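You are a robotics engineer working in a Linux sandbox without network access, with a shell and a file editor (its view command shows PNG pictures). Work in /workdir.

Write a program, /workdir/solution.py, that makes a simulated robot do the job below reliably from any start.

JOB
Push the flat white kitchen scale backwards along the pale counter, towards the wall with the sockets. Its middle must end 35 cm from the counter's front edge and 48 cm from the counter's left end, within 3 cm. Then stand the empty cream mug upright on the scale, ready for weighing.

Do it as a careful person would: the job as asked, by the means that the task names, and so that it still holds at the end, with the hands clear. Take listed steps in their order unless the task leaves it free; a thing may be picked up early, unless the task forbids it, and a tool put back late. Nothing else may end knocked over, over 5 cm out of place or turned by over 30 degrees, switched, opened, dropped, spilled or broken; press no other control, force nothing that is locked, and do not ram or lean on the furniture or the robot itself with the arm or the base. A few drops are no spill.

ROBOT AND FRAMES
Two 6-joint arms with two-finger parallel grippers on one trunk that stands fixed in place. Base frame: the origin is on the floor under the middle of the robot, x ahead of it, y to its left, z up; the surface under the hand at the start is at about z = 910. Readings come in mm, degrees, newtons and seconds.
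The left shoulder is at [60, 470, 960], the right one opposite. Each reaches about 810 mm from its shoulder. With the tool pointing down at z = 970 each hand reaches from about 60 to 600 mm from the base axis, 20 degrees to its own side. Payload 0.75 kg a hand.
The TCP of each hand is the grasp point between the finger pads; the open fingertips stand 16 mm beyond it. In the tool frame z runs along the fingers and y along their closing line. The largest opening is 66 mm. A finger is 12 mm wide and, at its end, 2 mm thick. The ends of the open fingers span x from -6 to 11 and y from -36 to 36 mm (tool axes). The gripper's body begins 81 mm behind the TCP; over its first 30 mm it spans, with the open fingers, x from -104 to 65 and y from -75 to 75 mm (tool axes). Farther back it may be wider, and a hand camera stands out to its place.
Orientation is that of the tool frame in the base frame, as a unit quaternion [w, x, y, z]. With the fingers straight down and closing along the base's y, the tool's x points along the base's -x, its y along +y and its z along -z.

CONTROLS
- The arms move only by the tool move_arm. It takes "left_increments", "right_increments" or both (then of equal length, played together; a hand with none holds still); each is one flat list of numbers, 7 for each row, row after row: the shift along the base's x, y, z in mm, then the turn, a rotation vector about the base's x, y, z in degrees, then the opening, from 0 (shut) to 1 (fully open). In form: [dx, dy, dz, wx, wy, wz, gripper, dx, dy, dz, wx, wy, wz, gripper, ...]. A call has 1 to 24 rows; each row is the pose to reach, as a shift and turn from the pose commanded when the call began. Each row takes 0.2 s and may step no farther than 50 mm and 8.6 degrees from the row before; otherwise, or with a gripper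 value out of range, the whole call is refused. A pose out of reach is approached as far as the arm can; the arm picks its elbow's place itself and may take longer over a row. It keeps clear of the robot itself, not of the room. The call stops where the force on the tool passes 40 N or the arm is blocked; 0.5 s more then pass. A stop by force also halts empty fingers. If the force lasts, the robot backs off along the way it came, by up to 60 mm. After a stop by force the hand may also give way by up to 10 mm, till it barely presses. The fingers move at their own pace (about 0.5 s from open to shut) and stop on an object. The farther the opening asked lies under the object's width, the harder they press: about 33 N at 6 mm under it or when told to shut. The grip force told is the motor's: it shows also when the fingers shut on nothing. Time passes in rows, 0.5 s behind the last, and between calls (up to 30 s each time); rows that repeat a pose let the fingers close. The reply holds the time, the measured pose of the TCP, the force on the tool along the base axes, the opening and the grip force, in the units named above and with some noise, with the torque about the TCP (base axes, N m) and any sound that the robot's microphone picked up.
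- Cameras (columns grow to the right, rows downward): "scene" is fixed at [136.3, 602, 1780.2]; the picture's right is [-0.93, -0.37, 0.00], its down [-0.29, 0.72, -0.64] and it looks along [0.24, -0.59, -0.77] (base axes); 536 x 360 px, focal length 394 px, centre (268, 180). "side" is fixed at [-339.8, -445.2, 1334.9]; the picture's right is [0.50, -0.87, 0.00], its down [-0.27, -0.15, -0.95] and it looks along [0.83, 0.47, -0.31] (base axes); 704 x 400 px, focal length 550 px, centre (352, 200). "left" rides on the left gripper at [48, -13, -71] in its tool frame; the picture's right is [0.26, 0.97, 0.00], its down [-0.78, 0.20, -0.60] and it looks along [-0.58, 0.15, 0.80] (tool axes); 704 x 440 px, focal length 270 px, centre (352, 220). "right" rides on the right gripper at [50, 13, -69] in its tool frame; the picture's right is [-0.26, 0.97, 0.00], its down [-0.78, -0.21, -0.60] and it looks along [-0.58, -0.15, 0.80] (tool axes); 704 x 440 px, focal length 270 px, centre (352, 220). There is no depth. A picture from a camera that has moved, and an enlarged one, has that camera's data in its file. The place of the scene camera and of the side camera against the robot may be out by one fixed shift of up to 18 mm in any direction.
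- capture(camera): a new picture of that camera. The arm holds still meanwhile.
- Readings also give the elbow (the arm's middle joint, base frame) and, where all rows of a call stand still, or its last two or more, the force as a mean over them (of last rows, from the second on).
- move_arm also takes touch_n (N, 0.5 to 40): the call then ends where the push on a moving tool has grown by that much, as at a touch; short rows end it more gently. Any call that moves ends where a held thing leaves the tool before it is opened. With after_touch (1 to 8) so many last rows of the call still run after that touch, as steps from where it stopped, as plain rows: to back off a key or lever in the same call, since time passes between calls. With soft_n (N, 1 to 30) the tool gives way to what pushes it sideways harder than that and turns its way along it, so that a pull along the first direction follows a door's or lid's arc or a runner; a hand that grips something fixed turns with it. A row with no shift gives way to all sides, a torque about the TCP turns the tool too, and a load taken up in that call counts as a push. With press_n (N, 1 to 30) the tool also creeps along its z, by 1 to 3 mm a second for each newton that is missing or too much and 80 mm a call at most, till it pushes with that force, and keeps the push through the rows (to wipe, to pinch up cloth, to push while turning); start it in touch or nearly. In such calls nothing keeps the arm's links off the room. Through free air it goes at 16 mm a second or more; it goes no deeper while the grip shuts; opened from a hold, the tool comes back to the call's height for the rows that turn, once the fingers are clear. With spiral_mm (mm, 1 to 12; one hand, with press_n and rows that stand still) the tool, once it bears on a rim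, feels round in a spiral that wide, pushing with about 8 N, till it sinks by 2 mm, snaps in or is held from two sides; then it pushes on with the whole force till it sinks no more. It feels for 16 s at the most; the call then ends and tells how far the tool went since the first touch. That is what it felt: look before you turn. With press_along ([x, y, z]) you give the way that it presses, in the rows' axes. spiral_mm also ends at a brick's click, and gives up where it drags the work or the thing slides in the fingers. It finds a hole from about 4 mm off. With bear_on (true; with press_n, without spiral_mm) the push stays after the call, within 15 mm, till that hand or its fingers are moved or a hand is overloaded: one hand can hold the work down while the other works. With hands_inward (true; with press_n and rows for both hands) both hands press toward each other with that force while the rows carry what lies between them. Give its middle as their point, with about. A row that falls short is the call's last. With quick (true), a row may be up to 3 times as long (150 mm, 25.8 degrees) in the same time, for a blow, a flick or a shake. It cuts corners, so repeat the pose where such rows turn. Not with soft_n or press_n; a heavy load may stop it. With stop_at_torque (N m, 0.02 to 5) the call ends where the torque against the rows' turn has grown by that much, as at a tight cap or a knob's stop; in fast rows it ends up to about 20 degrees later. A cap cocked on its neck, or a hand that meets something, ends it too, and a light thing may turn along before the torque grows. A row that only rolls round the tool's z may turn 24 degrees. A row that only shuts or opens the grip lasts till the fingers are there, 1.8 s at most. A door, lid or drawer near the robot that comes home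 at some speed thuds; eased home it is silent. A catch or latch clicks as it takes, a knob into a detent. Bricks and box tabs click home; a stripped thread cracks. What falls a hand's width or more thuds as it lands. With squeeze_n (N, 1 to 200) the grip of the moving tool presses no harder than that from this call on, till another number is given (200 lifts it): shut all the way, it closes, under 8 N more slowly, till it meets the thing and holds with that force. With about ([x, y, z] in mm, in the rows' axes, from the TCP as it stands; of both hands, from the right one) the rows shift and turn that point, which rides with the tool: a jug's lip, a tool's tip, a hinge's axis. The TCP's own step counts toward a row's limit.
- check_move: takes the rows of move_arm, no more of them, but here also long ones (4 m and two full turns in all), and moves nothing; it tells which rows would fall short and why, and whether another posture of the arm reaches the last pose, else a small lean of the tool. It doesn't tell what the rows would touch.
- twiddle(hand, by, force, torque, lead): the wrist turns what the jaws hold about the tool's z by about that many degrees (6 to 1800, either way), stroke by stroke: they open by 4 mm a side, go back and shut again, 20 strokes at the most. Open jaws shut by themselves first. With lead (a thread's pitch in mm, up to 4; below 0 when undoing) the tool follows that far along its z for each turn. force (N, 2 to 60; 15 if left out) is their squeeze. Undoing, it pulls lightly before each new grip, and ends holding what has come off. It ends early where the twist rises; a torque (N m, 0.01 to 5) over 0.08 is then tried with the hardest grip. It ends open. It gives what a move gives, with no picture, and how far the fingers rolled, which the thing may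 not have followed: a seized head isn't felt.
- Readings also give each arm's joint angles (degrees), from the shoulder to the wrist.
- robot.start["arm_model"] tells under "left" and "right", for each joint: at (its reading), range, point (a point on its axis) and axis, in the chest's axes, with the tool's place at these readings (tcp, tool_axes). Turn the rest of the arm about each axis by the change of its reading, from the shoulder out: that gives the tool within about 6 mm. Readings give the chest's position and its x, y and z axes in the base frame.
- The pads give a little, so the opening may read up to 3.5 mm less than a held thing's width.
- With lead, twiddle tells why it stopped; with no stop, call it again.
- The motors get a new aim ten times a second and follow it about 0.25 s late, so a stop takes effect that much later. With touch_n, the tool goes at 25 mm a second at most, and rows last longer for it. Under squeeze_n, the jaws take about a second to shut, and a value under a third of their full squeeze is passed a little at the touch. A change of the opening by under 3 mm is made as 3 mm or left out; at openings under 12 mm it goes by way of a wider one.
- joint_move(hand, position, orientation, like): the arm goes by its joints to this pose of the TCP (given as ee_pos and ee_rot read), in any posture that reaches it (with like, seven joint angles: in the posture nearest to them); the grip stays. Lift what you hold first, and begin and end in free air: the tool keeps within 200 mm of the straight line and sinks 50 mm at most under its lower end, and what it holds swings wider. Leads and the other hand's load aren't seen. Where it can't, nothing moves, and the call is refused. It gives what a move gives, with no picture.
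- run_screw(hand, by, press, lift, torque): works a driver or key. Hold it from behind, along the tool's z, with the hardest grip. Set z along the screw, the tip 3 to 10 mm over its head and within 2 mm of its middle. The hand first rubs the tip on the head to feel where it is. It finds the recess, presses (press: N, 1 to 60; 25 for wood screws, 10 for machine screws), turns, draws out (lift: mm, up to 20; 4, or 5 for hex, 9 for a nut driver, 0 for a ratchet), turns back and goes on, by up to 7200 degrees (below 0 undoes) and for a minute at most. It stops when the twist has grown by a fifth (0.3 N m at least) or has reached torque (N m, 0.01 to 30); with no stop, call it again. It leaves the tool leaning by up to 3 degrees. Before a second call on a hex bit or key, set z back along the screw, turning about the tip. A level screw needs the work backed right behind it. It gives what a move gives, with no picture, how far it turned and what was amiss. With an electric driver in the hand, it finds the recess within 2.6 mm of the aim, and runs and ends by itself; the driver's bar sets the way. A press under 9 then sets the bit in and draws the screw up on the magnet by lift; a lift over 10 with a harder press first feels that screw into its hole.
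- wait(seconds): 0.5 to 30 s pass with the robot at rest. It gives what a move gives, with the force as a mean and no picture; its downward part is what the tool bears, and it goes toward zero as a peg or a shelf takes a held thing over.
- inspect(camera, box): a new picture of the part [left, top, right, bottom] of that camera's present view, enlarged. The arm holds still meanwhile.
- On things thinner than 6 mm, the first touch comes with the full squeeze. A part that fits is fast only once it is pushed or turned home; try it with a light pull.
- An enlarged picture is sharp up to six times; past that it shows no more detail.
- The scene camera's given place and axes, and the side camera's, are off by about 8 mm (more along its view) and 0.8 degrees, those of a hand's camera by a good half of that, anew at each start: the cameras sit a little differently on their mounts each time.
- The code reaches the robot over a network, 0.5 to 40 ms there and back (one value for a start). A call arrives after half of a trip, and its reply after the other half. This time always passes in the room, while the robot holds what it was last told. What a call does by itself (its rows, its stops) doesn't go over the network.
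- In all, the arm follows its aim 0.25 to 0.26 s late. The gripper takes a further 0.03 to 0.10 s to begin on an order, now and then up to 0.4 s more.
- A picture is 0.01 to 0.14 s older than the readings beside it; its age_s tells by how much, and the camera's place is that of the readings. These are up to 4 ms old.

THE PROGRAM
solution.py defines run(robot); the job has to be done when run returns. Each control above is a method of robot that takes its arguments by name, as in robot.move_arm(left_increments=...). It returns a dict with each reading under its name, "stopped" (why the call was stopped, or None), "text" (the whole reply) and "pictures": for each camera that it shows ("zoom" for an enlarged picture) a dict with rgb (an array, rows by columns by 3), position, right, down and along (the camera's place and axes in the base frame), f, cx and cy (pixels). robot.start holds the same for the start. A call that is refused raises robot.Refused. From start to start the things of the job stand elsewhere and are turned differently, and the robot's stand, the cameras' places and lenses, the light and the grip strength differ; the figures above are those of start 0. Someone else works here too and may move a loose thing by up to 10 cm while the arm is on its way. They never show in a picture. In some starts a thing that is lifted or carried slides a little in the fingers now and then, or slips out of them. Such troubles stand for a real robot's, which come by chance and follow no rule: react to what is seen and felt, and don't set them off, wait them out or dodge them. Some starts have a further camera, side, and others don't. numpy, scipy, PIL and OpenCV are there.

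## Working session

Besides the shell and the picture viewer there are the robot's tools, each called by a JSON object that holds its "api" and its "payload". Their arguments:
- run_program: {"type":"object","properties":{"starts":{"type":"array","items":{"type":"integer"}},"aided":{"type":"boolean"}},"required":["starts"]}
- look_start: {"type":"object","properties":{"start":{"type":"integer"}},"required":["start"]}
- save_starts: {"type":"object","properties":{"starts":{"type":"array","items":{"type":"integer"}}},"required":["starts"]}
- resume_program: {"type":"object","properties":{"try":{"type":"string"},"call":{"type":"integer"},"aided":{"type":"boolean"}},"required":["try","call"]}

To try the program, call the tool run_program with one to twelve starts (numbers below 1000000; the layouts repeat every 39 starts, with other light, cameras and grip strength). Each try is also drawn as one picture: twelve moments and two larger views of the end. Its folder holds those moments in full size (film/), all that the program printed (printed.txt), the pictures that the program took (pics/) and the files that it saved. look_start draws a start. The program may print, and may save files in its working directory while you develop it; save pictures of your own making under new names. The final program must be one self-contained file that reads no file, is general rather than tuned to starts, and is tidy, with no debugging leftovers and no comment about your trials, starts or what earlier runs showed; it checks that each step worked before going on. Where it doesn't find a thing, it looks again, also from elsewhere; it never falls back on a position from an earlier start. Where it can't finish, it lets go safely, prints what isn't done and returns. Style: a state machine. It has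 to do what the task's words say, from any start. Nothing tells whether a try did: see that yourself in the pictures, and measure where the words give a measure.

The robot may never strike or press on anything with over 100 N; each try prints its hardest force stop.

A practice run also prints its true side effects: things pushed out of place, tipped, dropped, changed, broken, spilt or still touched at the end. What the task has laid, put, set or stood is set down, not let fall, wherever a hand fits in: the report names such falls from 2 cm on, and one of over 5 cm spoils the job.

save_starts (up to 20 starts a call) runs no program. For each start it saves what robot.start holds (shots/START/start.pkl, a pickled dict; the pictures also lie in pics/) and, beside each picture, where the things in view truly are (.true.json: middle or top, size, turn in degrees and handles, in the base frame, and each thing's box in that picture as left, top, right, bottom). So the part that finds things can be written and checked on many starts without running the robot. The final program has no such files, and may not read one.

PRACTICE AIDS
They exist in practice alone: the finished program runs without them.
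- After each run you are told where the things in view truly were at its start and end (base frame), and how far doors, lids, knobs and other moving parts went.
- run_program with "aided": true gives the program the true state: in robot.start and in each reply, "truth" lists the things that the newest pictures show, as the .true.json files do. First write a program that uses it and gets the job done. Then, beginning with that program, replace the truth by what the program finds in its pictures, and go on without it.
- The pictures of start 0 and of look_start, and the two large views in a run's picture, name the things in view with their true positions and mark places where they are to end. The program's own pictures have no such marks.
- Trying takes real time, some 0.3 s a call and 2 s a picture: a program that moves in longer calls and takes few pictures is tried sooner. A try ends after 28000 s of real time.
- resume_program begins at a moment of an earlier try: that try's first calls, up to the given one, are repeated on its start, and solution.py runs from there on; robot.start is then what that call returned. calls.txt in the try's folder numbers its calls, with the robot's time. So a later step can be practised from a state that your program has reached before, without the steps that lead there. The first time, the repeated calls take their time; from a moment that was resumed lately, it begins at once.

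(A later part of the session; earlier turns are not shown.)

```bash
cd /workdir && cat dev/p5*.py dev/p6*.py
```

```text
# ---------------------------------------------------------------- finding the mugs

def rim_candidates(view, around, reach, height):
    """Middles of circles as wide as a mug's rim at this height, the roundest first."""
    step = 1.5
    cells = around + grid(span(reach[0] + 45, step), span(reach[1] + 45, step))
    pixels = view.project(at_height(cells, height))
    free = cv2.erode((pick(view.free, pixels) > 0.99).astype(np.float32), np.ones((5, 5)))
    dx, dy = np.gradient(blur(pick(view.tone, pixels), 1.0), axis=(0, 1))
    weight = free / ((dx ** 2 + dy ** 2).sum(-1) + 0.02 ** 2)
    offsets = grid(span(45, step), span(45, step))
    band = np.exp(-0.5 * ((norm(offsets) - MUG_RADIUS + MUG_WALL / 2) / 2.5) ** 2)
    band, twice = band / band.sum(), 2 * bearing(offsets)
    score = (cv2.filter2D((dx ** 2 - dy ** 2).sum(-1) * weight, -1, band * np.cos(twice))
             + cv2.filter2D((2 * dx * dy).sum(-1) * weight, -1, band * np.sin(twice)))
    score /= np.maximum(cv2.filter2D(free, -1, band), 0.6)
    peaks = np.argwhere((score == cv2.dilate(score, np.ones((15, 15)))) & (score > 0.15))
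    return sorted(((score[tuple(p)], cells[tuple(p)]) for p in peaks), key=lambda c: -c[0])[:8]


def mug_body(mug):
    return at_height(mug.xy + (MUG_RADIUS + 2) * RING, [[mug.rim], [mug.rim - MUG_HEIGHT]])


def counter_tones(view, mug):
    points = at_height(mug.xy + np.concatenate([r * RING for r in (55, 80, 105, 130, 155)]), COUNTER_Z)
    return view.without(mug_body(mug)).tones(points[points[:, 0] > COUNTER_FRONT + 15])


def mug_kind(view, mug):
    """Tells "cream" from "other" mugs by their colours against the counter's; None if it is no mug."""
    around = counter_tones(view, mug)
    inside = view.tones(at_height(mug.xy + np.concatenate([r * RING for r in (24, 28, 32)]), mug.rim))
    outside = view.tones(at_height(mug.xy + MUG_RADIUS * RING, [[mug.rim - 4], [mug.rim - 25], [mug.rim - 50]]))
    if min(len(around), len(inside), len(outside)) < 20:
        return None
    if np.median(grey(inside)) > np.median(grey(around)) - 0.25:
        return None
    yellower, greener = (np.percentile(tint(inside), 25) - np.median(tint(around)) for tint in (yellow, green))
    if greener > 0.02 and (yellower > 0.065 or mug.rim > COUNTER_Z + MUG_HEIGHT):
        return "cream"
    bluer = np.median(yellow(around)) - np.percentile(yellow(outside), 8)
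    return "other" if greener < -0.02 and yellower > -0.08 and bluer > 0.13 else None


def find_handle(view, mug, sign):
    """The bearing of a handle that is more (sign 1) or less (-1) yellow than what lies beside it; or None."""
    angles = rad(np.arange(0, 360, 3))
    arc = np.array([[48, 12], [54, 13], [60, 16], [66, 23], [70, 33], [71, 45]])
    local = arc[:, None, :1] * [1, 0] + np.array([0, 13, -13])[:, None] * [0, 1]
    points = at_height(mug.xy + np.einsum("kij,abj->kabi", turn(2, angles)[:, :2, :2], local), mug.rim - arc[:, 1:])
    tint = sign * pick(yellow(blur(view.tone, 1.0)), view.project(points))
    seen = view.without(mug_body(mug)).sees(points).all(-1)
    ridge = tint[..., 0] - (tint[..., 1:].max(-1) + tint[..., 1:].mean(-1)) / 2
    score = blur(np.tile(share(np.clip(ridge, -0.2, 0.2) * seen, seen, 1, 4), 3)[None], 1.5)[0, len(angles):-len(angles)]
    best = np.argmax(score)
    elsewhere = np.abs(wrap(angles - angles[best])) > rad(25)
    clear = score[best] > max(0.03, 2.2 * score[elsewhere].max()) and (seen.sum(1) >= 3).mean() > 0.6
    return wrap(angles[best]) if clear else None


def mug_contour(eye, mug):
    """Points and tangents of the edges that a mug shows to an eye, and which of them lie inside it.

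    The tangents run so that the mug's middle is on the same side of all of them."""
    radial, tangents = at_height(RING, 0.0), at_height(RING @ [[0, -1], [1, 0]], 0.0)
    lip = at_height(mug.xy, mug.rim - MUG_WALL / 2) + (MUG_RADIUS - MUG_WALL / 2) * radial
    near_side = ((eye - lip) * radial).sum(1) > 0
    lip = lip + np.where(near_side, -1, 1)[:, None] * MUG_WALL / 2 * unit(np.cross(eye - lip, tangents))
    floor = at_height(mug.xy + (MUG_RADIUS - MUG_WALL) * RING, mug.rim - MUG_DEPTH)
    crossing = floor + (eye - floor) * MUG_DEPTH / (eye[2] - floor[0, 2])
    in_sight = norm(crossing[:, :2] - mug.xy) < MUG_RADIUS - 2.5 * MUG_WALL
    parts = [(lip, tangents, near_side), (floor[in_sight], tangents[in_sight], np.ones(in_sight.sum(), bool))]
    offset = eye[:2] - mug.xy
    if norm(offset) > 2 * MUG_RADIUS:
        for side in (1, -1):
            flank = mug.xy + MUG_RADIUS * direction(bearing(offset) + side * np.arccos(MUG_RADIUS / norm(offset)))
            parts.append((at_height(flank, mug.rim - np.arange(10.0, 80.0, 7.0)), np.tile(-side * UP, (10, 1)), np.zeros(10, bool)))
    return map(np.concatenate, zip(*parts))


def fit_mug(view, mug):
    """Refines a mug's place and the camera's height and tilt together. Gives view and mug, or None."""
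    def unpack(p):
        return view.corrected(p[2] * UP, [p[3], p[4], 0.0]), replace(mug, xy=p[:2])

    def response(pixels, normals):
        return np.where(inner[:, None], 0.5 * steps(grey(smooth), pixels, normals, 1.2), -steps(creaminess, pixels, normals, 1.2))

    def errors(p):
        misses = ((unpack(p)[0].project(points + at_height(p[:2] - now.xy, 0.0)) - edges) * normals).sum(1)
        return np.concatenate([np.arctan(weight * misses / (0.6 + 0.4 / size)), p[2:] / CAMERA_SLACK])

    size = view.pixel_size(at_height(mug.xy, mug.rim))
    smooth = blur(view.tone, max(0.8, 0.6 / size))
    creaminess = np.tanh((yellow(smooth) - np.median(yellow(counter_tones(view, mug))) - 0.06) / 0.06) * 0.06
    p = np.array([*mug.xy, 0.0, 0.0, 0.0])
    for reach in (6.0, 4.0, 2.0):
        seen, now = unpack(p)
        points, tangents, inner = mug_contour(seen.position, now)
        pixels, normals = across(seen, points, tangents)
        edges, strength = nearest_edges(response, pixels, normals, max(reach / size, 2.0))
        free = pick(view.free, pixels + 3 * normals) * pick(view.free, pixels - 3 * normals) > 0.99
        weight = np.clip(strength / 0.04, 0, 1) * free
        fit = least_squares(errors, p, x_scale=[1, 1, 1, 0.01, 0.01])
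        p = fit.x
    good = ((weight > 0.4) & (np.abs(fit.fun[:len(weight)]) < 0.7))[:len(RING)]
    return unpack(p) if good.sum() > max(18, 0.6 * free[:len(RING)].sum()) else None


def mug_droop(view, mug):
    """How much lower than it should a held mug hangs, from its near lip, which shows light against the shade inside."""
    near = RING[((view.position[:2] - mug.xy - MUG_RADIUS * RING) * RING).sum(1) > 0]
    drops = np.arange(-6.0, 21.0, 0.5)
    lips = at_height(mug.xy + (MUG_RADIUS - MUG_WALL / 2) * near, mug.rim - drops[:, None])
    outside, inside = (pick(grey(blur(view.tone, 1.5)), view.project(lips + offset * UP)) for offset in (-1.5, 1.5))
    seen = view.sees(lips + 3 * UP)
    score = blur(share(np.clip(outside - inside, -0.25, 0.25) * seen, seen, 1, 5)[None], 2.0)[0]
    return drops[np.argmax(score)] if score.max() > 0.06 else 0.0


def find_mugs(view, scale, around, reach):
    """The standing mugs in a picture, as pairs of kind and mug: those on the counter, the clearest first, then one on the scale."""
    found = []
    for rim, middle, extent in ((COUNTER_Z + MUG_HEIGHT, around, reach), (SCALE_Z + MUG_HEIGHT, scale.xy, (70, 70))):
        for score, xy in rim_candidates(view, middle, extent, rim):
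            mug = Mug(xy, None, rim)
            stands = (np.abs(scale.inward(xy)) < SCALE_HALF).all() == (rim > COUNTER_Z + MUG_HEIGHT)
            kind = mug_kind(view, mug) if score > 0.5 and stands else None
            if kind and all(norm(mug.xy - other.xy) > 1.7 * MUG_RADIUS for _, other in found):
                found.append((kind, replace(mug, yaw=find_handle(view, mug, 1 if kind == "cream" else -1))))
    return found


def find_litter(view, scale, mugs):
    """Points of the small dark things that lie round the scale. Stains are brown and hardly show in the red."""
    view = view.without(at_height(scale.outward(scale_outline(margin=14)), [[COUNTER_Z], [SCALE_Z]]))
    for mug in mugs:
        view = view.without(at_height(mug.xy + (HANDLE_REACH + 10) * RING, [[mug.rim], [COUNTER_Z]]))
    cells = at_height(scale.outward(grid(span(190, 2), span(190, 2))), COUNTER_Z + 5)
    seen = view.sees(cells) & (cells[..., 0] > COUNTER_FRONT + 35)
    red = pick(blur(view.tone[..., 0], 0.7), view.project(cells)) * seen
    return cells[seen & (cv2.morphologyEx(red, cv2.MORPH_BLACKHAT, np.ones((23, 23))) > 0.38)][::3, :2]

# ---------------------------------------------------------------- the arms

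def tool_axes(heading, tilt):
    """Fingers closing level, pointing along the heading and leaning by tilt from straight down."""
    return turn(2, heading) @ turn(1, np.pi - np.asarray(tilt, float))


def box_edges(low, high, spacing=14.0):
    corners = grid(*zip(low, high)).reshape(-1, 3)
    return np.unique(np.concatenate([np.linspace(a, b, 2 + int(norm(b - a) / spacing))
                                     for a in corners for b in corners if (a < b).sum() == 1 and (a <= b).all()]), axis=0)


def finger_points(opening):
    tip, root = box_edges([-2, 0, 16], [9, 2, 17]), box_edges([-25, 6, -43], [29, 29, -42], 60)
    points = np.concatenate([np.linspace(tip, root, 5).reshape(-1, 3), box_edges([-20, 7, -76], [20, 29, -60], 60)])
    points = points + [0, opening / 2, 0]
    return np.concatenate([points, points * [1, -1, 1]])


def body_points(camera):
    return np.concatenate([box_edges([-20, -76, -100], [22, 76, -78], 20), box_edges(camera - 12, camera + 12, 30),
                           box_edges([-104, -22, -135], [-30, 22, -92], 40), box_edges([-30, -30, -215], [30, 30, -130], 90)])


def placed(points, position, axes):
    """Points given in tool axes, for each of the tool's poses."""
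    return np.asarray(position)[..., None, :] + points @ np.swapaxes(axes, -1, -2)


def between(first, last, step):
    """Poses on the straight way from one pose to another, at most step mm and step / 6 degrees apart."""
    shift, twist = last[0] - first[0], rotation_vector(last[1] @ first[1].T)
    count = int(np.ceil(max(norm(shift) / step, norm(twist) / rad(step / 6), 1)))
    return [(first[0] + k / count * shift, rotation(k / count * twist) @ first[1]) for k in range(1, count + 1)]


class Arm:
    """One arm's geometry and state. Joints: waist, shoulder, elbow, forearm roll, wrist pitch, wrist roll.

    Its joints are those of the motors. Its poses are the true ones as far as they are known:
    the readings, shifted and twisted by what pictures and touches have shown."""

    def __init__(self, name, start):
        model = start["arm_model"][name]
        points = np.array(model["point"]) + start["chest position"]
        upper = points[3] - points[1]
        self.name, self.side = name, 1 if name == "left" else -1
        self.shoulder = points[1]
        self.upper, self.fore = norm(upper), norm(points[5] - points[3])
        self.hand = norm(np.array(model["tcp"]) - model["point"][5])
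        self.crank = np.arccos(upper[2] / self.upper) * np.sign(upper[0]) - rad(model["at"][1])
        self.limits = rad(np.delete(model["range"], 2, 0))
        self.limits[4, 0] = rad(10)
        self.shift, self.twist = np.zeros(3), np.eye(3)
        self.lag, self.sag = np.zeros((2, 6))
        self.opening, self.calibrated, self.halted = FULL_OPENING, False, False
        self.read(start)
        self.aim, self.heading_for = self.reading, self.joints
        camera = View.of(start["pictures"][name])
        self.camera = replace(camera, position=(camera.position - self.position) @ self.axes, axes=self.axes.T @ camera.axes)
        self.body = body_points(self.camera.position)
        self.view(start["pictures"][name])

    def read(self, reply):
        w, x, y, z = reply[self.name + "_ee_rot"]
        self.reading = np.array(reply[self.name + "_ee_pos"], float), Rotation.from_quat([x, y, z, w]).as_matrix()
        self.width, self.force = reply[self.name + "_width"], reply[self.name + "_force"]
        self.position, self.axes = self.as_true(*self.reading)
        self.joints = self.solve(self.position, self.axes)[0]

    def as_true(self, position, axes):
        return position + self.shift, self.twist @ axes

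    def as_read(self, position, axes):
        return position - self.shift, self.twist.T @ axes

    def view(self, picture):
        """A picture of this hand's camera, placed by the arm's pose. The first good one sets the camera's mount."""
        camera = replace(self.camera, tone=View.of(picture).tone)
        shift = None if self.calibrated or self.width < FULL_OPENING - 2 else mount_shift(camera)
        if shift is not None:
            self.camera, self.calibrated = replace(camera, position=camera.position + shift), True
        return replace(camera, position=self.position + self.axes @ self.camera.position, axes=self.axes @ camera.axes,
                       pivot=self.position, free=self.free_picture(self.width, 3 if self.calibrated else 20))

    def trust(self, view):
        """Takes the hand's true pose from a view of the present pose that was corrected by what it shows."""
        axes = view.axes @ self.camera.axes.T
        self.correct(view.position - axes @ self.camera.position, axes)

    def correct(self, position, axes):
        self.position, self.axes = position, axes
        self.shift, self.twist = position - self.reading[0], axes @ self.reading[1].T

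    def distrust(self):
        """Goes back to the bare readings, as what was learnt holds only for postures like the one it was learnt in."""
        self.correct(*self.reading)

    def holds(self):
        return self.opening == 0 and 1.5 < self.width < 3 * MUG_WALL

    def hull(self, opening=FULL_OPENING):
        return np.concatenate([finger_points(opening), self.body])

    def wrist(self, position, axes):
        position, axes = self.as_read(position, axes)
        return position - self.hand * axes[..., 2]

    def arm_joints(self, wrist):
        """The first three joints for a place of the wrist, and the reach left over there."""
        d = wrist - self.shoulder
        full = self.upper + self.fore
        length = np.clip(norm(d), 60.0, full - 0.1)
        inner = np.arccos((self.upper ** 2 + length ** 2 - self.fore ** 2) / (2 * self.upper * length))
        bend = np.arccos((length ** 2 - self.upper ** 2 - self.fore ** 2) / (2 * self.upper * self.fore))
        lean = np.arctan2(norm(d[..., :2]), d[..., 2]) - inner
        return np.stack([bearing(d), lean - self.crank, bend + self.crank], -1), full - norm(d)

    def solve(self, position, axes):
        """Joints for tool poses, and the room they leave: mm of reach or degrees to a joint's end."""
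        first, spare = self.arm_joints(self.wrist(position, axes))
        m = np.swapaxes(turn(2, first[..., 0]) @ turn(1, first[..., 1] + first[..., 2]), -1, -2) @ self.twist.T @ axes
        last = np.stack([np.arctan2(m[..., 1, 2], m[..., 0, 2]), np.arccos(np.clip(m[..., 2, 2], -1, 1)),
                         np.arctan2(m[..., 2, 1], -m[..., 2, 0])], -1)
        joints = np.concatenate([first, last], -1)
        ends = np.degrees(np.minimum(joints - self.limits[:, 0], self.limits[:, 1] - joints).min(-1))
        return joints, np.minimum(spare, 3 * ends)

    def pose(self, joints):
        q = np.moveaxis(joints, -1, 0)
        waist = turn(2, q[0])
        fore = waist @ turn(1, q[1] + q[2])
        axes = fore @ turn(2, q[3]) @ turn(1, q[4]) @ turn(2, q[5])
        elbow = self.shoulder + self.upper * (waist @ turn(1, q[1] + self.crank))[..., 2]
        return self.as_true(elbow + self.fore * fore[..., 2] + self.hand * axes[..., 2], axes)

    def line(self, position, axes, step=25.0):
        """Joints along a straight way to a pose."""
        return np.array([self.solve(*pose)[0] for pose in between(self.pose(self.heading_for), (position, axes), step)])

    def swing(self, position, axes):
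        """Joints along a way to a pose on which the hand stays in the free air over the counter's front."""
        share = np.linspace(0, 1, 200)[:, None]
        wrist = (1 - share) * self.wrist(self.position, self.axes) + share * self.wrist(position, axes)
        joints = self.joints + share * (self.solve(position, axes)[0] - self.joints)
        joints[:, :3] = self.arm_joints(wrist)[0]
        hull = placed(self.hull(), *self.pose(joints))
        for axis, sense, excess in ((2, 1, FREE_AIR_Z - hull[..., 2].min(1)), (0, -1, hull[..., 0].max(1) - FREE_AIR_X)):
            allowed = (1 - share[:, 0]) * max(excess[0], 0) + share[:, 0] * max(excess[-1], 0)
            wrist[:, axis] += sense * np.maximum(excess - allowed, 0)
        joints[:, :3] = self.arm_joints(wrist)[0]
        places, turns = self.pose(joints)
        effort = np.maximum(norm(np.diff(places, axis=0)) / 36, norm(rotation_vector(turns[1:] @ turns[:-1].swapaxes(1, 2))) / rad(6))
        effort = np.concatenate([[0], np.cumsum(effort + 1e-9)])
        count = int(np.ceil(effort[-1])) + 1
        marks = np.minimum(np.arange(1, count + 1) - 0.5, count - 1) / (count - 1) * effort[-1]
        return np.stack([np.interp(marks, effort, column) for column in joints.T], -1)

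    def play(self, joints):
        """By how much friction holds each joint back; in the shoulder it grows with the arm's stretch."""
        stretch = self.upper * np.sin(joints[1] + self.crank) + self.fore * np.sin(joints[1] + joints[2])
        return rad([0.2, np.interp(stretch, [150, 560], [0.55, 1.2]), 0.55, 0.15, 0.2, 0.15])

    def aims(self, path):
        """The poses to command for a path, each joint led by its sag and by the play that friction leaves."""
        aims = [self.aim]
        for joints in path:
            self.lag = np.clip(self.lag + 8 * (joints - self.heading_for), -self.play(joints), self.play(joints))
            aims += between(aims[-1], self.as_read(*self.pose(joints + self.lag + self.sag)), 48.0)
            self.heading_for = joints
        return aims[1:]

    def rows(self, aims):
        """The flat rows of one move_arm call."""
        (origin, origin_axes), self.aim = self.aim, aims[-1]
        return [float(number) for position, axes in aims for number in
                (*(position - origin), *np.degrees(rotation_vector(axes @ origin_axes.T)), self.opening / FULL_OPENING)]

    def learn_sag(self):
        """Takes what the arm stands off its command now as the lead that it needs from here on.

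        After a stop it is the command that is in doubt, not the sag."""
        if self.halted:
            self.aim = self.as_read(*self.pose(self.joints + self.lag + self.sag))
        self.sag = self.solve(*self.as_true(*self.aim))[0] - self.joints - self.lag
        self.heading_for, self.halted = self.joints, False

    def halt(self):
        """After a stop the robot holds the arm about where it stands."""
        self.aim, self.heading_for, self.halted = self.reading, self.joints, True

    def free_picture(self, opening, slack):
        """One where the camera's picture isn't covered by the fingers."""
        free = np.ones(self.camera.free.shape, np.uint8)
        for side in (1, -1):
            finger = FINGER + [0, (opening - FULL_OPENING) / 2, 0]
            points = np.concatenate([finger, finger[[0, 0, 3, 3]] + [[4, 0, -4], [0, 0, -25], [-2, 0, -6], [5, 0, -50]]])
            cv2.fillConvexPoly(free, self.camera.outline(points * [1, side, 1]), 0)
        return cv2.erode(free, np.ones((2 * slack + 1,) * 2, np.uint8)).astype(np.float32)

    def margins(self, positions, axes, points):
        """By how many degrees these points would lie clear of the fingers and the picture's border, for each pose."""
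        camera = self.camera
        free = np.pad(self.free_picture(self.width, 0)[1:-1, 1:-1], 1).astype(np.uint8)
        pixels = camera.project((points - positions[:, None]) @ axes)
        stretch = (1 + (norm(pixels - camera.centre) / camera.focal) ** 2) ** 0.8
        return np.degrees(pick(cv2.distanceTransform(free, cv2.DIST_L2, 3), pixels) / camera.focal / stretch)

    def easy(self, positions, axes):
        """Those of the poses that the arm takes with ease."""
        joints, spare = self.solve(positions, axes)
        keep = (spare > 15) & (np.abs(joints[:, 3]) < rad(100)) & (np.abs(joints[:, 5]) < rad(160))
        return positions[keep], axes[keep]

    def lookouts(self, target, low, high, count=200000):
        """Poses with the camera in a box, looking more or less at the target."""
        random = np.random.default_rng(0)
        eyes = random.uniform(low, high, (count, 3))
        along = unit(unit(target - eyes) + random.normal(0, 0.25, (count, 3)))
        right = unit(np.cross(along, at_height(direction(random.uniform(-np.pi, np.pi, count)), 0.0)))
        axes = np.stack([right, np.cross(along, right), along], -1) @ self.camera.axes.T
        return self.easy(eyes - axes @ self.camera.position, axes)

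    def poses_over(self, position, axes, low, high, count=20000):
        """Poses over a given one by low to high mm, turned only a little against it."""
        random = np.random.default_rng(0)
        return self.easy(position + random.uniform([-120, -120, low], [120, 120, high], (count, 3)),
                         rotation(random.normal(0, rad(9), (count, 3))) @ axes)
```

```bash
cd /workdir && cat dev/p7*.py
```

```text
# ---------------------------------------------------------------- planning

BACK_X, LANE_HALF_WIDTH, LANE_FLARE = FREE_AIR_X + 30, 175.0, 90.0


@dataclass
class Room:
    """What the hands have to keep clear of. The back of the counter, where the appliances stand,
    counts as taken but for a lane to the scale's goal. litter holds points of flat things near the scale."""
    goal: np.ndarray = None
    mugs: tuple = ()
    glare: np.ndarray = None
    litter: tuple = ()

    def clearance(self, points):
        """For each set of points, the least distance of them from the mugs and the back of the counter."""
        return np.minimum(self.back_clearance(points), self.mug_clearance(points))

    def back_clearance(self, points):
        ahead = BACK_X - points[..., 0]
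        lane = -np.inf if self.goal is None else LANE_HALF_WIDTH - np.abs(points[..., 1] - self.goal[1])
        return np.maximum(np.maximum(ahead, lane), (ahead + lane + LANE_FLARE) / np.sqrt(2)).min(-1)

    def litter_clearance(self, points):
        low = points[points[..., 2] < COUNTER_Z + 17][:, None, :2]
        return norm(low - np.reshape(self.litter, (-1, 2))).min(initial=1e3)

    def mug_clearance(self, points):
        least = np.full(points.shape[:-2], 1e3)
        for mug in self.mugs:
            least = np.minimum(least, mug.distance(points).min(-1))
        return least

    def hides(self, eyes, points):
        """For each eye and each point, whether a mug stands between them or the lamp's glare lies on the point."""
        hidden = np.zeros((len(eyes), len(points)), bool)
        if self.glare is not None:
            hidden |= norm(unit(points - eyes[:, None]) - unit(self.glare - eyes)[:, None]) < rad(10)
        for mug in self.mugs:
            rays = eyes[:, None] - points
            level = rays[..., :2] * np.clip((mug.rim - points[:, 2]) / rays[..., 2], 0, 1)[..., None]
            nearest = np.clip(((mug.xy - points[:, :2]) * level).sum(-1) / (norm(level) ** 2 + 1e-6), 0, 1)
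            hidden |= (norm(points[:, :2] + nearest[..., None] * level - mug.xy) < MUG_RADIUS + 6) & (points[:, 2] < mug.rim - 35)
        return hidden


def in_free_air(hull):
    return (hull[..., 2].min(-1) >= FREE_AIR_Z - 1) & (hull[..., 0].max(-1) <= FREE_AIR_X + 1)


def way_out(arm, room, position, axes):
    """Where the best straight way from a pose into the free air ends; the hand isn't turned on it."""
    hull = placed(arm.hull(), position, axes)
    if in_free_air(hull):
        return position
    angles = grid(bearing(arm.shoulder - position) + rad(span(75, 15)), rad(np.arange(20, 91, 10))).reshape(-1, 2)
    ways = at_height(direction(angles[:, 0]) * np.cos(angles[:, 1:]), np.sin(angles[:, 1]))
    lengths = np.maximum((FREE_AIR_Z - hull[:, 2].min()) / ways[:, 2], (hull[:, 0].max() - FREE_AIR_X) / np.maximum(-ways[:, 0], 0.01))
    shifts = (lengths[:, None] * np.linspace(0, 1, 13)[1:])[..., None] * ways[:, None]
    spare = arm.solve(position + shifts, axes)[1].min(1)
    clear = np.minimum(room.clearance(hull + shifts[:, :, None]), 30)
    return position + shifts[np.argmax(clear.min(1) + clear.mean(1) + 3 * np.minimum(spare, 8) - lengths / 30), -1]


def choose_lookout(arm, room, poses, needed, wanted, tried, cost):
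    """The best of these poses for a picture that shows the needed points, and many of the wanted ones; or None.

    cost(eyes, axes) tells what else speaks against a pose; places near the eyes tried before are shunned."""
    positions, axes = poses
    if not len(positions):
        return None
    eyes = positions + axes @ arm.camera.position
    margins = np.minimum(arm.margins(positions, axes, needed), 7) * ~room.hides(eyes, needed)
    seen = (arm.margins(positions, axes, wanted) > 3) & ~room.hides(eyes, wanted)
    costs = (cost(eyes, axes) + (7 - margins.min(1)) / 3 + (7 - margins.mean(1)) - 2 * seen.mean(1)
             + 0.15 * np.abs(arm.solve(positions, axes)[0] - arm.joints).sum(1))
    for eye in tried:
        costs += 3 * (norm(eyes - eye) < 0.25 * (eye[2] - COUNTER_Z))
    for k in np.argsort(costs)[:3000]:
        hull = placed(arm.hull(), positions[k], axes[k])
        if room.clearance(hull) > 20 and hull[:, 2].min() > SCALE_Z + 40:
            return positions[k], axes[k]
    return None


def scale_marks(scale):
    corners = grid([-98.0, -74.0], [-66.0, 32.0]).reshape(-1, 2)
    return at_height(scale.outward(np.concatenate([corners, [DISPLAY, LOGO + [0, 21], LOGO - [0, 21]]])), SCALE_Z)


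def survey_pose(arm, room, scale, corner, tried):
    """A pose high up, about midway between the scale and the counter's corner, that shows them both."""
    needed = np.concatenate([scale_marks(scale), at_height(corner + [[0, 0], [80, 0], [0, -120]], COUNTER_Z)])
    wanted = at_height(corner + [[0, -200], [0, -280], [0, -360], [0, -440], [130, 0], [180, 0], [0, 70], [80, 70]], COUNTER_Z)
    wanted = np.concatenate([wanted, at_height(scale.outward([[-130, -140], [-40, -150]]), COUNTER_Z)])
    middle = (scale.xy[1] + corner[1]) / 2
    poses = arm.lookouts(np.concatenate([needed, wanted]).mean(0), [COUNTER_FRONT + 25, middle - 200, 1200],
                         [COUNTER_FRONT + 140, middle + 200, 1460])
    return choose_lookout(arm, room, poses, needed, wanted, tried,
                          lambda eyes, _: np.abs(eyes[:, 1] - middle) / 200 + np.maximum(1330 - eyes[:, 2], 0) / 100)


def overhead_pose(arm, room, needed, wanted, tried):
    """A pose for a steep look down at some points."""
    middle = needed.mean(0)
    poses = arm.lookouts(middle, middle + [-300, -200, 180], middle + [120, 350, 380])
    return choose_lookout(arm, room, poses, needed, wanted, tried, lambda eyes, _: norm(eyes[:, :2] - middle[:2]) / 120)


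def close_pose(arm, room, position, axes, needed, heights, tried):
    """A pose much like the given one, some way over it, from which the needed points are in sight."""
    def cost(eyes, others):
        shift = eyes - others @ arm.camera.position - position
        return norm(shift[:, :2]) / 90 + shift[:, 2] / 120 + norm(rotation_vector(others @ axes.T)) / rad(16)

    return choose_lookout(arm, room, arm.poses_over(position, axes, *heights), needed, needed, tried, cost)


# ---------------------------------------------------------------- planning the pushes

PUSH_Z, LITTER_GAP = COUNTER_Z + 7.5, 16.0
TIP_FRONT, TIP_BACK = FINGER[2] * [1, 0, 1], FINGER[1] * [1, 0, 1]

# The fingers' way down to the scale, and away from it: mm ahead of the first touch, mm over the pushing height.
RUN_UP = np.array([[-40.0, 42.0], [-26.0, 14.0], [-14.0, 2.0]])
RUN_OUT = np.array([[-10.0, 22.0], [-30.0, 48.0]])

# The scale may veer; a long push leaves this much for one that corrects it.
LAST_PUSH = 70.0


@dataclass
class Hold(Place):
    """A way to set the open fingers against the scale so that it can't turn, in its axes:
    the middle between the tips and their heading, the way that the scale then goes, and what speaks against it."""
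    way: float = 0.0
    cost: float = 0.0


def scale_holds():
    """The holds against the scale's front or sides, and astride its front corners."""
    holds = [Hold(Place(-SCALE_HALF * direction(way), way).outward([0.0, offset]), way, way, abs(way) / 2 + abs(offset) / 30)
             for way, offset in product(rad([0, 90, -90]), (0, -18, 18))]
    for side, heading in product((1, -1), rad(np.arange(24, 67, 6))):
        gap = FULL_OPENING * direction(heading)[::-1]
        holds.append(Hold((gap / 2 - SCALE_HALF) * [1, side], side * heading, side * bearing(SCALE_HALF - gap),
                          (heading / rad(24) - 45 / 24) ** 8))
    return holds


@dataclass
class Push:
    arm: Arm
    hold: Hold
    tilt: float
    length: float
    on_top: bool = False
    cost: float = np.inf
    start: np.ndarray = None

    def pose(self, scale, along, height=0.0):
        """The tool's pose when it has gone so far from its first touch. It comes at a side squarely, at a corner aslant."""
        axes, along = tool_axes(scale.yaw + self.hold.yaw, self.tilt), np.asarray(along, float)[..., None]
        approach, way = direction(scale.yaw + np.array([rad(45) * round(self.hold.yaw / rad(45)), self.hold.way]))
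        tips = scale.outward(self.hold.xy) + along * np.where(along < 0, approach, way)
        return at_height(tips - (axes @ TIP_FRONT)[:2], PUSH_Z + height - (axes @ (TIP_FRONT + TIP_BACK))[2] / 2), axes

    def poses(self, scale):
        """The poses of the whole push: the run-up, the stroke and the touch that finds the height."""
        stroke = grid(np.linspace(0, self.length, 2 + int(self.length / 25)), [0.0])[:, 0]
        positions, axes = self.pose(scale, *np.concatenate([RUN_UP, stroke]).T)
        return np.concatenate([positions, [self.touch_pose(scale)[0]]]), axes

    def touch_pose(self, scale):
        """The fingertips on the counter before the scale or, where there is no room, on its bare top."""
        position, axes = self.pose(scale, -28.0)
        if self.on_top:
            return at_height(scale.outward([-54.0, 0.0]), SCALE_Z) - axes @ TIP_BACK, axes
        return at_height(position[:2], COUNTER_Z - (axes @ TIP_BACK)[2]), axes

    def litter_clearance(self, room, scale):
        return room.litter_clearance(placed(finger_points(FULL_OPENING), *self.poses(scale)))


def plan_leg(arms, room, scale, hold, length):
    """One straight push as it is best made, or None if it can't be."""
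    shifts = np.linspace(0, length, 2 + int(length / 20))[:, None, None] * direction(scale.yaw + hold.way)
    outline = np.linspace(scale_outline(16), np.roll(scale_outline(16), 1, 0), 9).reshape(-1, 2)
    swept = at_height(scale.outward(outline) + shifts, SCALE_Z)
    mugs, back = room.mug_clearance(swept), room.back_clearance(swept)
    if mugs.min() < min(10, mugs[0] - 1) or mugs.min() <= 0 or back.min() < min(0, back[0] - 1):
        return None
    best = None
    for arm, tilt in product(arms, rad(np.arange(0, 43, 6))):
        push = Push(arm, hold, tilt, length)
        tips = placed(FINGER[1] * [[1, 1, 1], [1, -1, 1]], *push.touch_pose(scale))
        push.on_top = tips[:, 0].max() < COUNTER_FRONT + 22 or room.litter_clearance(tips) < 25
        positions, axes = push.poses(scale)
        joints, spare = arm.solve(positions, axes)
        push.cost = (tilt / rad(24) - 0.7) ** 2 + max(50 - spare.min(), 0) / 25 + max(25 - mugs.min(), 0) / 25
        if spare.min() > 10 and np.abs(joints[:, 5]).max() < rad(145) and (not best or push.cost < best.cost):
            clear, unlittered = room.clearance(placed(arm.hull(), positions, axes)).min(), push.litter_clearance(room, scale)
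            push.cost += max(30 - clear, 0) / 10 + max(LITTER_GAP - unlittered, 0) ** 2 / 15
            if clear > 10 and (not best or push.cost < best.cost):
                best = push
    return best


def push_sequences(scale, goal):
    """Single pushes and pairs of them that end at the goal or near it, with the cost of each, the cheapest first.

    A very short first push may do nothing, and a long last one that goes far sideways leaves no way to correct it."""
    holds, sequences = scale_holds(), []
    ways = direction(scale.yaw + np.array([hold.way for hold in holds]))
    wanted = goal - scale.xy + np.concatenate([[[0, 0]], 10 * RING[::6], 18 * RING[3::6], 25 * RING[::4]])
    for chosen in map(list, [*permutations(range(len(holds)), 1), *permutations(range(len(holds)), 2)]):
        if len(chosen) == 1 or abs(np.linalg.det(ways[chosen])) > 0.25:
            lengths = wanted @ np.linalg.pinv(ways[chosen])
            misses = norm(scale.xy + lengths @ ways[chosen] - goal)
            steepness = max(abs(holds[chosen[-1]].way) - rad(38), 0) / rad(6)
            costs = (sum(1 + holds[k].cost for k in chosen) + (misses / 6) ** 2 + min(steepness, 2) ** 2 * lengths[:, -1] / 130
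                     + np.maximum(30 - lengths[:, :-1], 0).sum(1) / 10)
            for i in np.flatnonzero((lengths.min(1) > 8) & (misses < min(norm(goal - scale.xy) - 5, GOAL_TOLERANCE - 3))):
                sequences.append((costs[i], [(holds[k], length) for k, length in zip(chosen, lengths[i])]))
    return sorted(sequences, key=lambda sequence: sequence[0])


def plan_push(arms, room, scale, most=np.inf):
    """The first of the pushes that bring the scale to its goal, with the cost of them all; None if that isn't under most."""
    best, too_long = None, {}
    for cost, legs in push_sequences(scale, room.goal):
        place, pushes = scale, []
        for hold, length in legs:
            end = Place(place.xy + length * direction(scale.yaw + hold.way), scale.yaw)
            key = id(hold), *(np.round(end.xy) if pushes else ())
            if cost >= most or length >= too_long.get(key, np.inf):
                break
            push = plan_leg(arms, room, place, hold, length)
            if push is None:
                too_long[key] = length
                break
            cost, place, pushes = cost + push.cost, end, pushes + [push]
        if len(pushes) == len(legs) and cost < most:
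            best, most = replace(pushes[0], cost=cost), cost
            if len(legs) == 1 and best.length > 2 * LAST_PUSH:
                best.length -= LAST_PUSH
    return best


# ---------------------------------------------------------------- planning the mug's way

CARRY_GAP = 17.0


@dataclass
class Pinch:
    """A grip on a mug's wall, one finger inside: on the hand's left (side 1) or right, the hand leaning along the wall."""
    arm: Arm
    side: int
    tilt: float

    def pose(self, xy, rim, heading):
        axes = tool_axes(heading, self.tilt)
        wall = (MUG_RADIUS - MUG_WALL / 2) * direction(heading + self.side * np.pi / 2)
        depth = np.interp(self.tilt, rad([20, 45]), [15.0, 9.0])
        return at_height(xy + wall + 7 * np.tan(self.tilt) * direction(heading), rim - depth) - axes @ [3, 0, 2], axes

    def held(self):
        """The mug where it should hang in the hand as that stands now."""
        middle = self.arm.position - self.pose(np.zeros(2), 0.0, bearing(self.arm.axes[:, 1]) - np.pi / 2)[0]
        return Mug(middle[:2], None, middle[2])

    def clear_of(self, position, axes):
        """The pose with the fingers just drawn out of the mug, from that of the grip."""
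        back = 10 * np.tan(self.tilt) * direction(bearing(axes[..., 1]) - np.pi / 2)
        return position + at_height(-back, 42.0), axes


@dataclass
class Carry:
    pinch: Pinch
    heading: float
    turn: float
    via: np.ndarray
    target: Mug
    cost: float

    def way(self, mug, scale):
        """Middles, rim heights and headings from over the mug's place to over its target, low over what lies below."""
        stops = np.array([mug.xy, self.via, self.target.xy])
        marks = np.concatenate([[0], np.cumsum(norm(np.diff(stops, axis=0)) + 1e-6)])
        along = np.linspace(0, marks[-1], 2 + int(max(marks[-1] / 18, abs(self.turn) / rad(5))))
        xy = np.stack([np.interp(along, marks, column) for column in stops.T], -1)
        below = np.interp(from_scale(scale, xy) - MUG_RADIUS, [20, 65], [SCALE_Z, COUNTER_Z])
        return xy, below + CARRY_GAP + MUG_HEIGHT, self.heading + self.turn * along / marks[-1]


def from_scale(scale, xy):
    return norm(np.maximum(np.abs(scale.inward(xy)) - SCALE_HALF, 0))


def carried_points(xy, rims, yaws):
    """Points low on the outline of a mug with its handle, for each of its places."""
    handle = np.array([[HANDLE_REACH], [60.0]]) * direction(yaws)[:, None]
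    outline = np.concatenate([np.broadcast_to(MUG_RADIUS * RING[::3], (len(xy), 16, 2)), handle], 1)
    return at_height(xy[:, None] + outline, rims[:, None] - 60)


def pinch_costs(pinch, room, mug, headings, least_spare):
    """What speaks against each heading for a pinch on a mug that stands in a place.

    An arm near its full stretch is hard to steer, and its friction then reads as a large force."""
    arm, costs = pinch.arm, np.full(len(headings), np.inf)
    positions, axes = pinch.pose(mug.xy, mug.rim, headings)
    joints, spare = arm.solve(positions, axes)
    for higher in ((positions + CARRY_GAP * UP, axes), pinch.clear_of(positions, axes)):
        spare = np.minimum(spare, arm.solve(*higher)[1])
    able = (spare > least_spare) & (np.abs(joints[:, 5]) < rad(140)) & (np.abs(joints[:, 3]) < rad(100))
    if mug.yaw is not None:
        able &= np.abs(wrap(headings + pinch.side * np.pi / 2 - mug.yaw)) > rad(45)
    hull = placed(arm.hull(), positions[able], axes[able])
    clear = room.clearance(hull)
    if mug.yaw is not None:
        clear = np.minimum(clear, mug.handle_distance(hull).min(-1) + 4)
    costs[able] = np.where(clear > 10, np.maximum(28 - clear, 0) / 12 + (np.maximum(36 - spare[able], 0) / 13) ** 2, np.inf)
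    return costs


def plan_carry(arms, room, scale, mug, targets):
    """The best way to take the mug to one of the targets (pairs of a cost and a place); or None.

    The room must not hold this mug itself."""
    headings, options = rad(np.arange(-180, 180, 6.0)), []
    for arm, side, tilt in product(arms, (1, -1), rad(np.arange(6, 49, 3))):
        pinch = Pinch(arm, side, tilt)
        picks = pinch_costs(pinch, room, mug, headings, 20) + (tilt / rad(26)) ** 3
        if np.isfinite(picks).any():
            for cost, target in targets:
                turns = wrap(headings - headings[:, None])
                costs = cost + picks[:, None] + pinch_costs(pinch, room, target, headings, 6) + np.abs(turns) / rad(150)
                for i in np.argsort(costs.min(1))[:6]:
                    j = np.argmin(costs[i])
                    options.append(Carry(pinch, headings[i], turns[i, j], mug.xy, target, costs[i, j]))
    for carry in sorted((c for c in options if c.cost < np.inf), key=lambda c: c.cost)[:150]:
        end, arm = carry.target.xy, carry.pinch.arm
        for via in ((mug.xy + end) / 2, np.array([min(mug.xy[0], 450), end[1] + 50]), np.array([330.0, (mug.xy[1] + end[1]) / 2])):
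            carry.via = via
            xy, rims, heading = carry.way(mug, scale)
            positions, axes = carry.pinch.pose(xy, rims, heading)
            joints, spare = arm.solve(positions, axes)
            load = room.clearance(carried_points(xy, rims, mug.yaw + heading - carry.heading))
            if (spare.min() > 4 and np.abs(np.diff(joints, axis=0)).max() < rad(20) and load.min() > min(15, load[0] - 1)
                    and room.clearance(placed(arm.hull(MUG_WALL), positions, axes)).min() > 10):
                return carry
    return None


def scale_targets(scale, arms):
    """Places for the mug on the scale: its middle, or a little toward the nearer shoulder."""
    toward = unit(min((arm.shoulder[:2] - scale.xy for arm in arms), key=norm))
    return [((offset / 15) ** 2, Mug(scale.xy + offset * toward, None, SCALE_Z + MUG_HEIGHT)) for offset in (0, 12, 24)]


def free_spots(room, scale, mug):
    """Places on the counter's front where the mug can stand for a while, the near and roomy ones first."""
    spots = grid(COUNTER_FRONT + np.array([70, 125, 180]), room.goal[1] + np.arange(-150, 401, 50)).reshape(-1, 2)
    gaps, ways = np.minimum(from_scale(scale, spots), room.mug_clearance(at_height(spots[:, None], COUNTER_Z))), norm(spots - mug.xy)
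    order = np.argsort(ways + 5 * np.maximum(HANDLE_REACH + 15 - gaps, 0))
    return [Mug(spots[k], None) for k in order if gaps[k] > MUG_RADIUS + 22 and ways[k] > 40]


def on_scale(mug, scale):
    return bool(mug.rim > COUNTER_Z + MUG_HEIGHT and (np.abs(scale.inward(mug.xy)) < SCALE_HALF - MUG_RADIUS).all())


def plan_loading(arms, room, scale, mug):
    """The carry that brings the mug onto the scale or, where that is hard, to a spot from which it is easier."""
    targets = scale_targets(scale, arms)
    best = plan_carry(arms, room, scale, mug, targets)
    least = best.cost if best else np.inf
    if not best or best.pinch.tilt > rad(43):
        for spot in free_spots(room, scale, mug)[:14]:
            first = plan_carry(arms, room, scale, mug, [(0.0, spot)])
            then = first and plan_carry(arms, room, scale, Mug(spot.xy, mug.yaw + first.turn), targets)
            if then and first.cost + then.cost + 1.5 < least:
                best, least = first, first.cost + then.cost + 1.5
    return best


def plan_placing(arms, room, scale, mug):
    """The next push or, if the mug is in the way of a much better one, the carry that takes it away; or None."""
    push = None if mug.rim > COUNTER_Z + MUG_HEIGHT else plan_push(arms, replace(room, mugs=(*room.mugs, mug)), scale)
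    most = push.cost - 3 if push else np.inf
    unhindered = plan_push(arms, room, scale, most)
    if unhindered:
        for spot in free_spots(room, scale, mug):
            turned_away = replace(room, mugs=(*room.mugs, Mug(spot.xy, bearing(spot.xy - scale.xy))))
            carry = (plan_leg(arms, turned_away, scale, unhindered.hold, unhindered.length)
                     and plan_carry(arms, room, scale, mug, [(0.0, spot)]))
            cleared = carry and replace(room, mugs=(*room.mugs, Mug(spot.xy, mug.yaw + carry.turn)))
            if carry and plan_push(arms, cleared, scale, min(most, unhindered.cost + 2)):
                return carry
    return push
```

```bash
cd /workdir && ls runs | tail -8 && cat dev/sum.sh dev/tr.py dev/harness.py dev/trace.py dev/hack_drop.py && cat runs/016_start96/printed.txt | cut -c1-200 | head -40
```

```text
015_start90
015_start97
016_start81
016_start83
016_start87
016_start93
016_start94
016_start96
#!/bin/bash
for d in runs/$1_*; do echo -n "${d#*start}: "; grep -E "^#.*(PUSH|PICK_UP|END)|STOP|!!" $d/trace.txt | sed -E 's/^#[0-9]+ [0-9]+s //; s/END.*/./; s/\|.*//; s/.*STOP.*/STOP/; s/PUSH (.)[a-z]+ hold/\1/; s/ tilt/t/; s/ len/L/; s/ top0//; s/ top1/^/; s/PICK_UP (.)[a-z]+ s.?. (t[0-9]+).*/[\1 \2]/; s/ *!! Setback\(.(.*).\)/<\1>/' | tr '\n' ' ' | tr -s ' '; echo; done
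import sys,re
# tr.py run from to [filter]
L=open(f'runs/{sys.argv[1]}/trace.txt').read().split('\n'); a,b=int(sys.argv[2]),int(sys.argv[3]); mode=sys.argv[4] if len(sys.argv)>4 else 's'
n=0
for l in L:
    m=re.search(r'#(\d+)',l); n=int(m.group(1)) if m else n
    if not a<=n<=b: continue
    l=re.sub(r' +',' ',l).replace('[ ','[').replace(' ]',']').replace('array','')
    if 's' in mode and 'm' not in mode: l=re.sub(r' TM.*','',l)
    if 'm' in mode and 's' not in mode: l=re.sub(r'\|TS.*? TM','TM',l)
    if 'h' in mode and not (l.startswith('#') or '!!' in l or 'STOP' in l) or 'h' in mode and re.search('FIND_MUG|RECOVER|SHOVE|FEEL_H',l): continue
    if ' mv ' in l: l=re.sub(r'(\d)\.\d',r'\1',l).replace(' w66','').replace('.]',']').replace('. ',' ')
    print(l[:190])


# ======== development only
import pickle, traceback, time
np.set_printoptions(precision=1,suppress=True,linewidth=200)
def note_truth(truth,r):
    T=r.get('truth') or []
    m=sorted([t for t in T if t['name']=='mug'],key=lambda t:t['centre'][1])
    for t in T: truth[t['name']]=t
    if len(m)==2 and 'blue' not in truth: truth['blue']=m[1]
    if 'blue' in truth and m:
        d=[norm(np.array(t['centre'])-truth['blue']['centre']) for t in m]
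        for t,e in zip(m,d):
            truth['blue' if (e==min(d) and (len(m)==2 or e<15)) else 'cream']=t
    elif m: truth['cream']=m[0]
def true_mug(t): return Mug(np.array(t['centre'][:2])-19*direction(rad(t['yaw'])),rad(t['yaw']),t['centre'][2]+47.5)
def true_scale(T): return Place(np.array(T['kitchen scale']['centre'][:2]),rad(T['kitchen scale']['yaw']+90))
def true_corner(T): return np.array([280,T['tea counter worktop']['top'][1]+750])
class Spy:
    def __init__(s,robot): s._r=robot; s.start=robot.start; s.Refused=robot.Refused; s.log=[('start',{},robot.start)]; s.truth={}; note_truth(s.truth,robot.start)
    def __getattr__(s,n):
        f=getattr(s._r,n)
        def g(**k):
            r=f(**k); s.log.append((n,k,r)); note_truth(s.truth,r); return r
        return g
    def mark(s,tag,**k): s.log.append(('mark',dict(tag=tag,**k),{}))
    def save(s): pickle.dump(s.log,open('log.pkl','wb'))

_run=run
def run(robot):
    spy=Spy(robot); job=Job(spy); T=spy.truth; out=open('trace.txt','w')
    def log(*a): print(*a,file=out,flush=True)
    def ncall(): return sum(n not in('mark','start') for n,_,_ in spy.log)
    def clock(): return [r['clock'] for _,_,r in spy.log if 'clock' in r][-1]
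    def truth():
        s=''
        if 'kitchen scale' in T:
            S=true_scale(T); s+=f' |TS{S.xy}{np.degrees(S.yaw):.0f}'
            if job.scale is not None: s+=f' d{job.scale.xy-S.xy}{np.degrees(wrap(job.scale.yaw-S.yaw)):.1f}'
        if 'cream' in T:
            M=true_mug(T['cream']); s+=f' TM{M.xy} z{T["cream"]["foot_top_z"][0]} t{T["cream"]["tilt"]}'
            if job.mug is not None: s+=f' d{job.mug.xy-M.xy}{None if job.mug.yaw is None else round(np.degrees(wrap(job.mug.yaw-M.yaw)))}'
        return s
    now=['']
    def wrap_state(n):
        f=getattr(job,n)
        def g(*a):
            now[0]=n; extra=''
            p=job.plan
            if n=='push': extra=f' {p.arm.name} hold{np.degrees(p.hold.yaw):.0f} tilt{np.degrees(p.tilt):.0f} len{p.length:.0f} top{int(p.on_top)}'
            if n=='pick_up': extra=f' {p.pinch.arm.name} s{p.pinch.side} t{np.degrees(p.pinch.tilt):.0f} h{np.degrees(p.heading):.0f} turn{np.degrees(p.turn):.0f} to{p.target.xy}{p.target.rim}'
            if n=='choose': extra=f' miss{job.goal-job.scale.xy} others{[m.xy for m in job.other_mugs]} lit{len(job.litter)}'
            log(f'#{ncall()} {clock():.0f}s {n.upper()}{extra}{truth()}')
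            try: return f(*a)
            except Exception as e: log('  !!',repr(e)); raise
        g.__name__=n; setattr(job,n,g)
    for n in STATES:
        if hasattr(job,n): wrap_state(n)
    h=job.hands; cap=h.capture; play=h.play
    def capture(camera):
        spy.mark(now[0],errors={a.name:(a.shift.copy(),a.twist.copy()) for a in h.arms}); p=cap(camera); log(f'  #{ncall()} pic {camera}{truth()}'); return p
    h.capture=capture
    def play_(arm,path):
        ok=play(arm,path); P=arm.pose(path[-1])[0]; r=spy.log[-1][2]
        if not ok or now[0] in VERBOSE or norm(arm.position-P)>15: log(f'  #{ncall()} mv {arm.name[0]} at{arm.position} err{arm.position-P} F{np.array(r[arm.name+"_force"])} w{arm.width}',f'BIG sag{np.degrees(arm.sag)}' if norm(arm.position-P)>15 else '','' if ok else 'STOP '+r['stopped'][:70])
        return ok
    h.play=play_
    for a in h.arms:
        def tr(view,a=a,f=a.trust):
            P=a.position.copy(); A=a.axes.copy(); f(view); log(f'    trust {a.name[0]} dP{a.position-P} dA{np.degrees(rotation_vector(a.axes@A.T))} tw{np.degrees(rotation_vector(a.twist))} tcp{a.position-a.reading[0]} cal{a.calibrated}')
        a.trust=tr
    global scale_drift
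    drift_=scale_drift
    def scale_drift(*a):
        d=drift_(*a); log('    drift',d); return d
    try: job.run()
    except Exception: log(traceback.format_exc()); print('CRASH',traceback.format_exc()[-400:])
    finally:
        log(f'#{ncall()} {clock():.0f}s END{truth()}'); spy.save()
STATES='search survey find_mug choose push feel_height shove pick_up carry set_down recover right_mug'.split()
VERBOSE=('push','feel_height','shove','pick_up','carry','set_down')
_carry=Job.carry
def carry(self):
    if getattr(self,'dropped',0) or self.plan.target.rim<1010: return _carry(self)
    self.dropped=1
    hands, pinch, arm = self.hands, self.pinch, self.pinch.arm
    xy, rims, headings = self.plan.way(self.mug, self.scale)
    hands.settle(arm, *pinch.pose(xy[0], rims[0], headings[0]), 8.0)
    out=3+int(abs(hands.robot.start['left_ee_pos'][0])*10)%30
    t=np.linspace(0,len(xy)-1,400); P=np.stack([np.interp(t,np.arange(len(xy)),c) for c in (*xy.T,rims,headings)],-1)
    k=np.flatnonzero(from_scale(self.scale,P[:,:2])>out)[-1]; P=P[np.linspace(0,k,2+int(t[k])).astype(int)]
    path=arm.solve(*pinch.pose(P[:,:2],P[:,2],P[:,3]))[0]
    hands.move(arm, lambda: path[np.argmin(norm(path - arm.joints)):])
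    self.mug=replace(self.mug,xy=P[-1,:2]); print('drop at',out)
    hands.grip(arm,20.0); hands.robot.wait(seconds=1)
    raise Setback('dropped on purpose')
Job.carry=carry
drop at 26
carry: dropped on purpose
pick_up: the mug doesn't show from close by
pick_up: the mug doesn't show from close by
pick_up: the mug doesn't show from close by
pick_up: the mug doesn't show from close by
search: there is no place to look from
search: there is no place to look from
search: there is no place to look from
survey: there is no place to look from
survey: there is no place to look from
survey: there is no place to look from
survey: there is no place to look from
survey: there is no place to look from
Not done: the mug isn't on the scale
```

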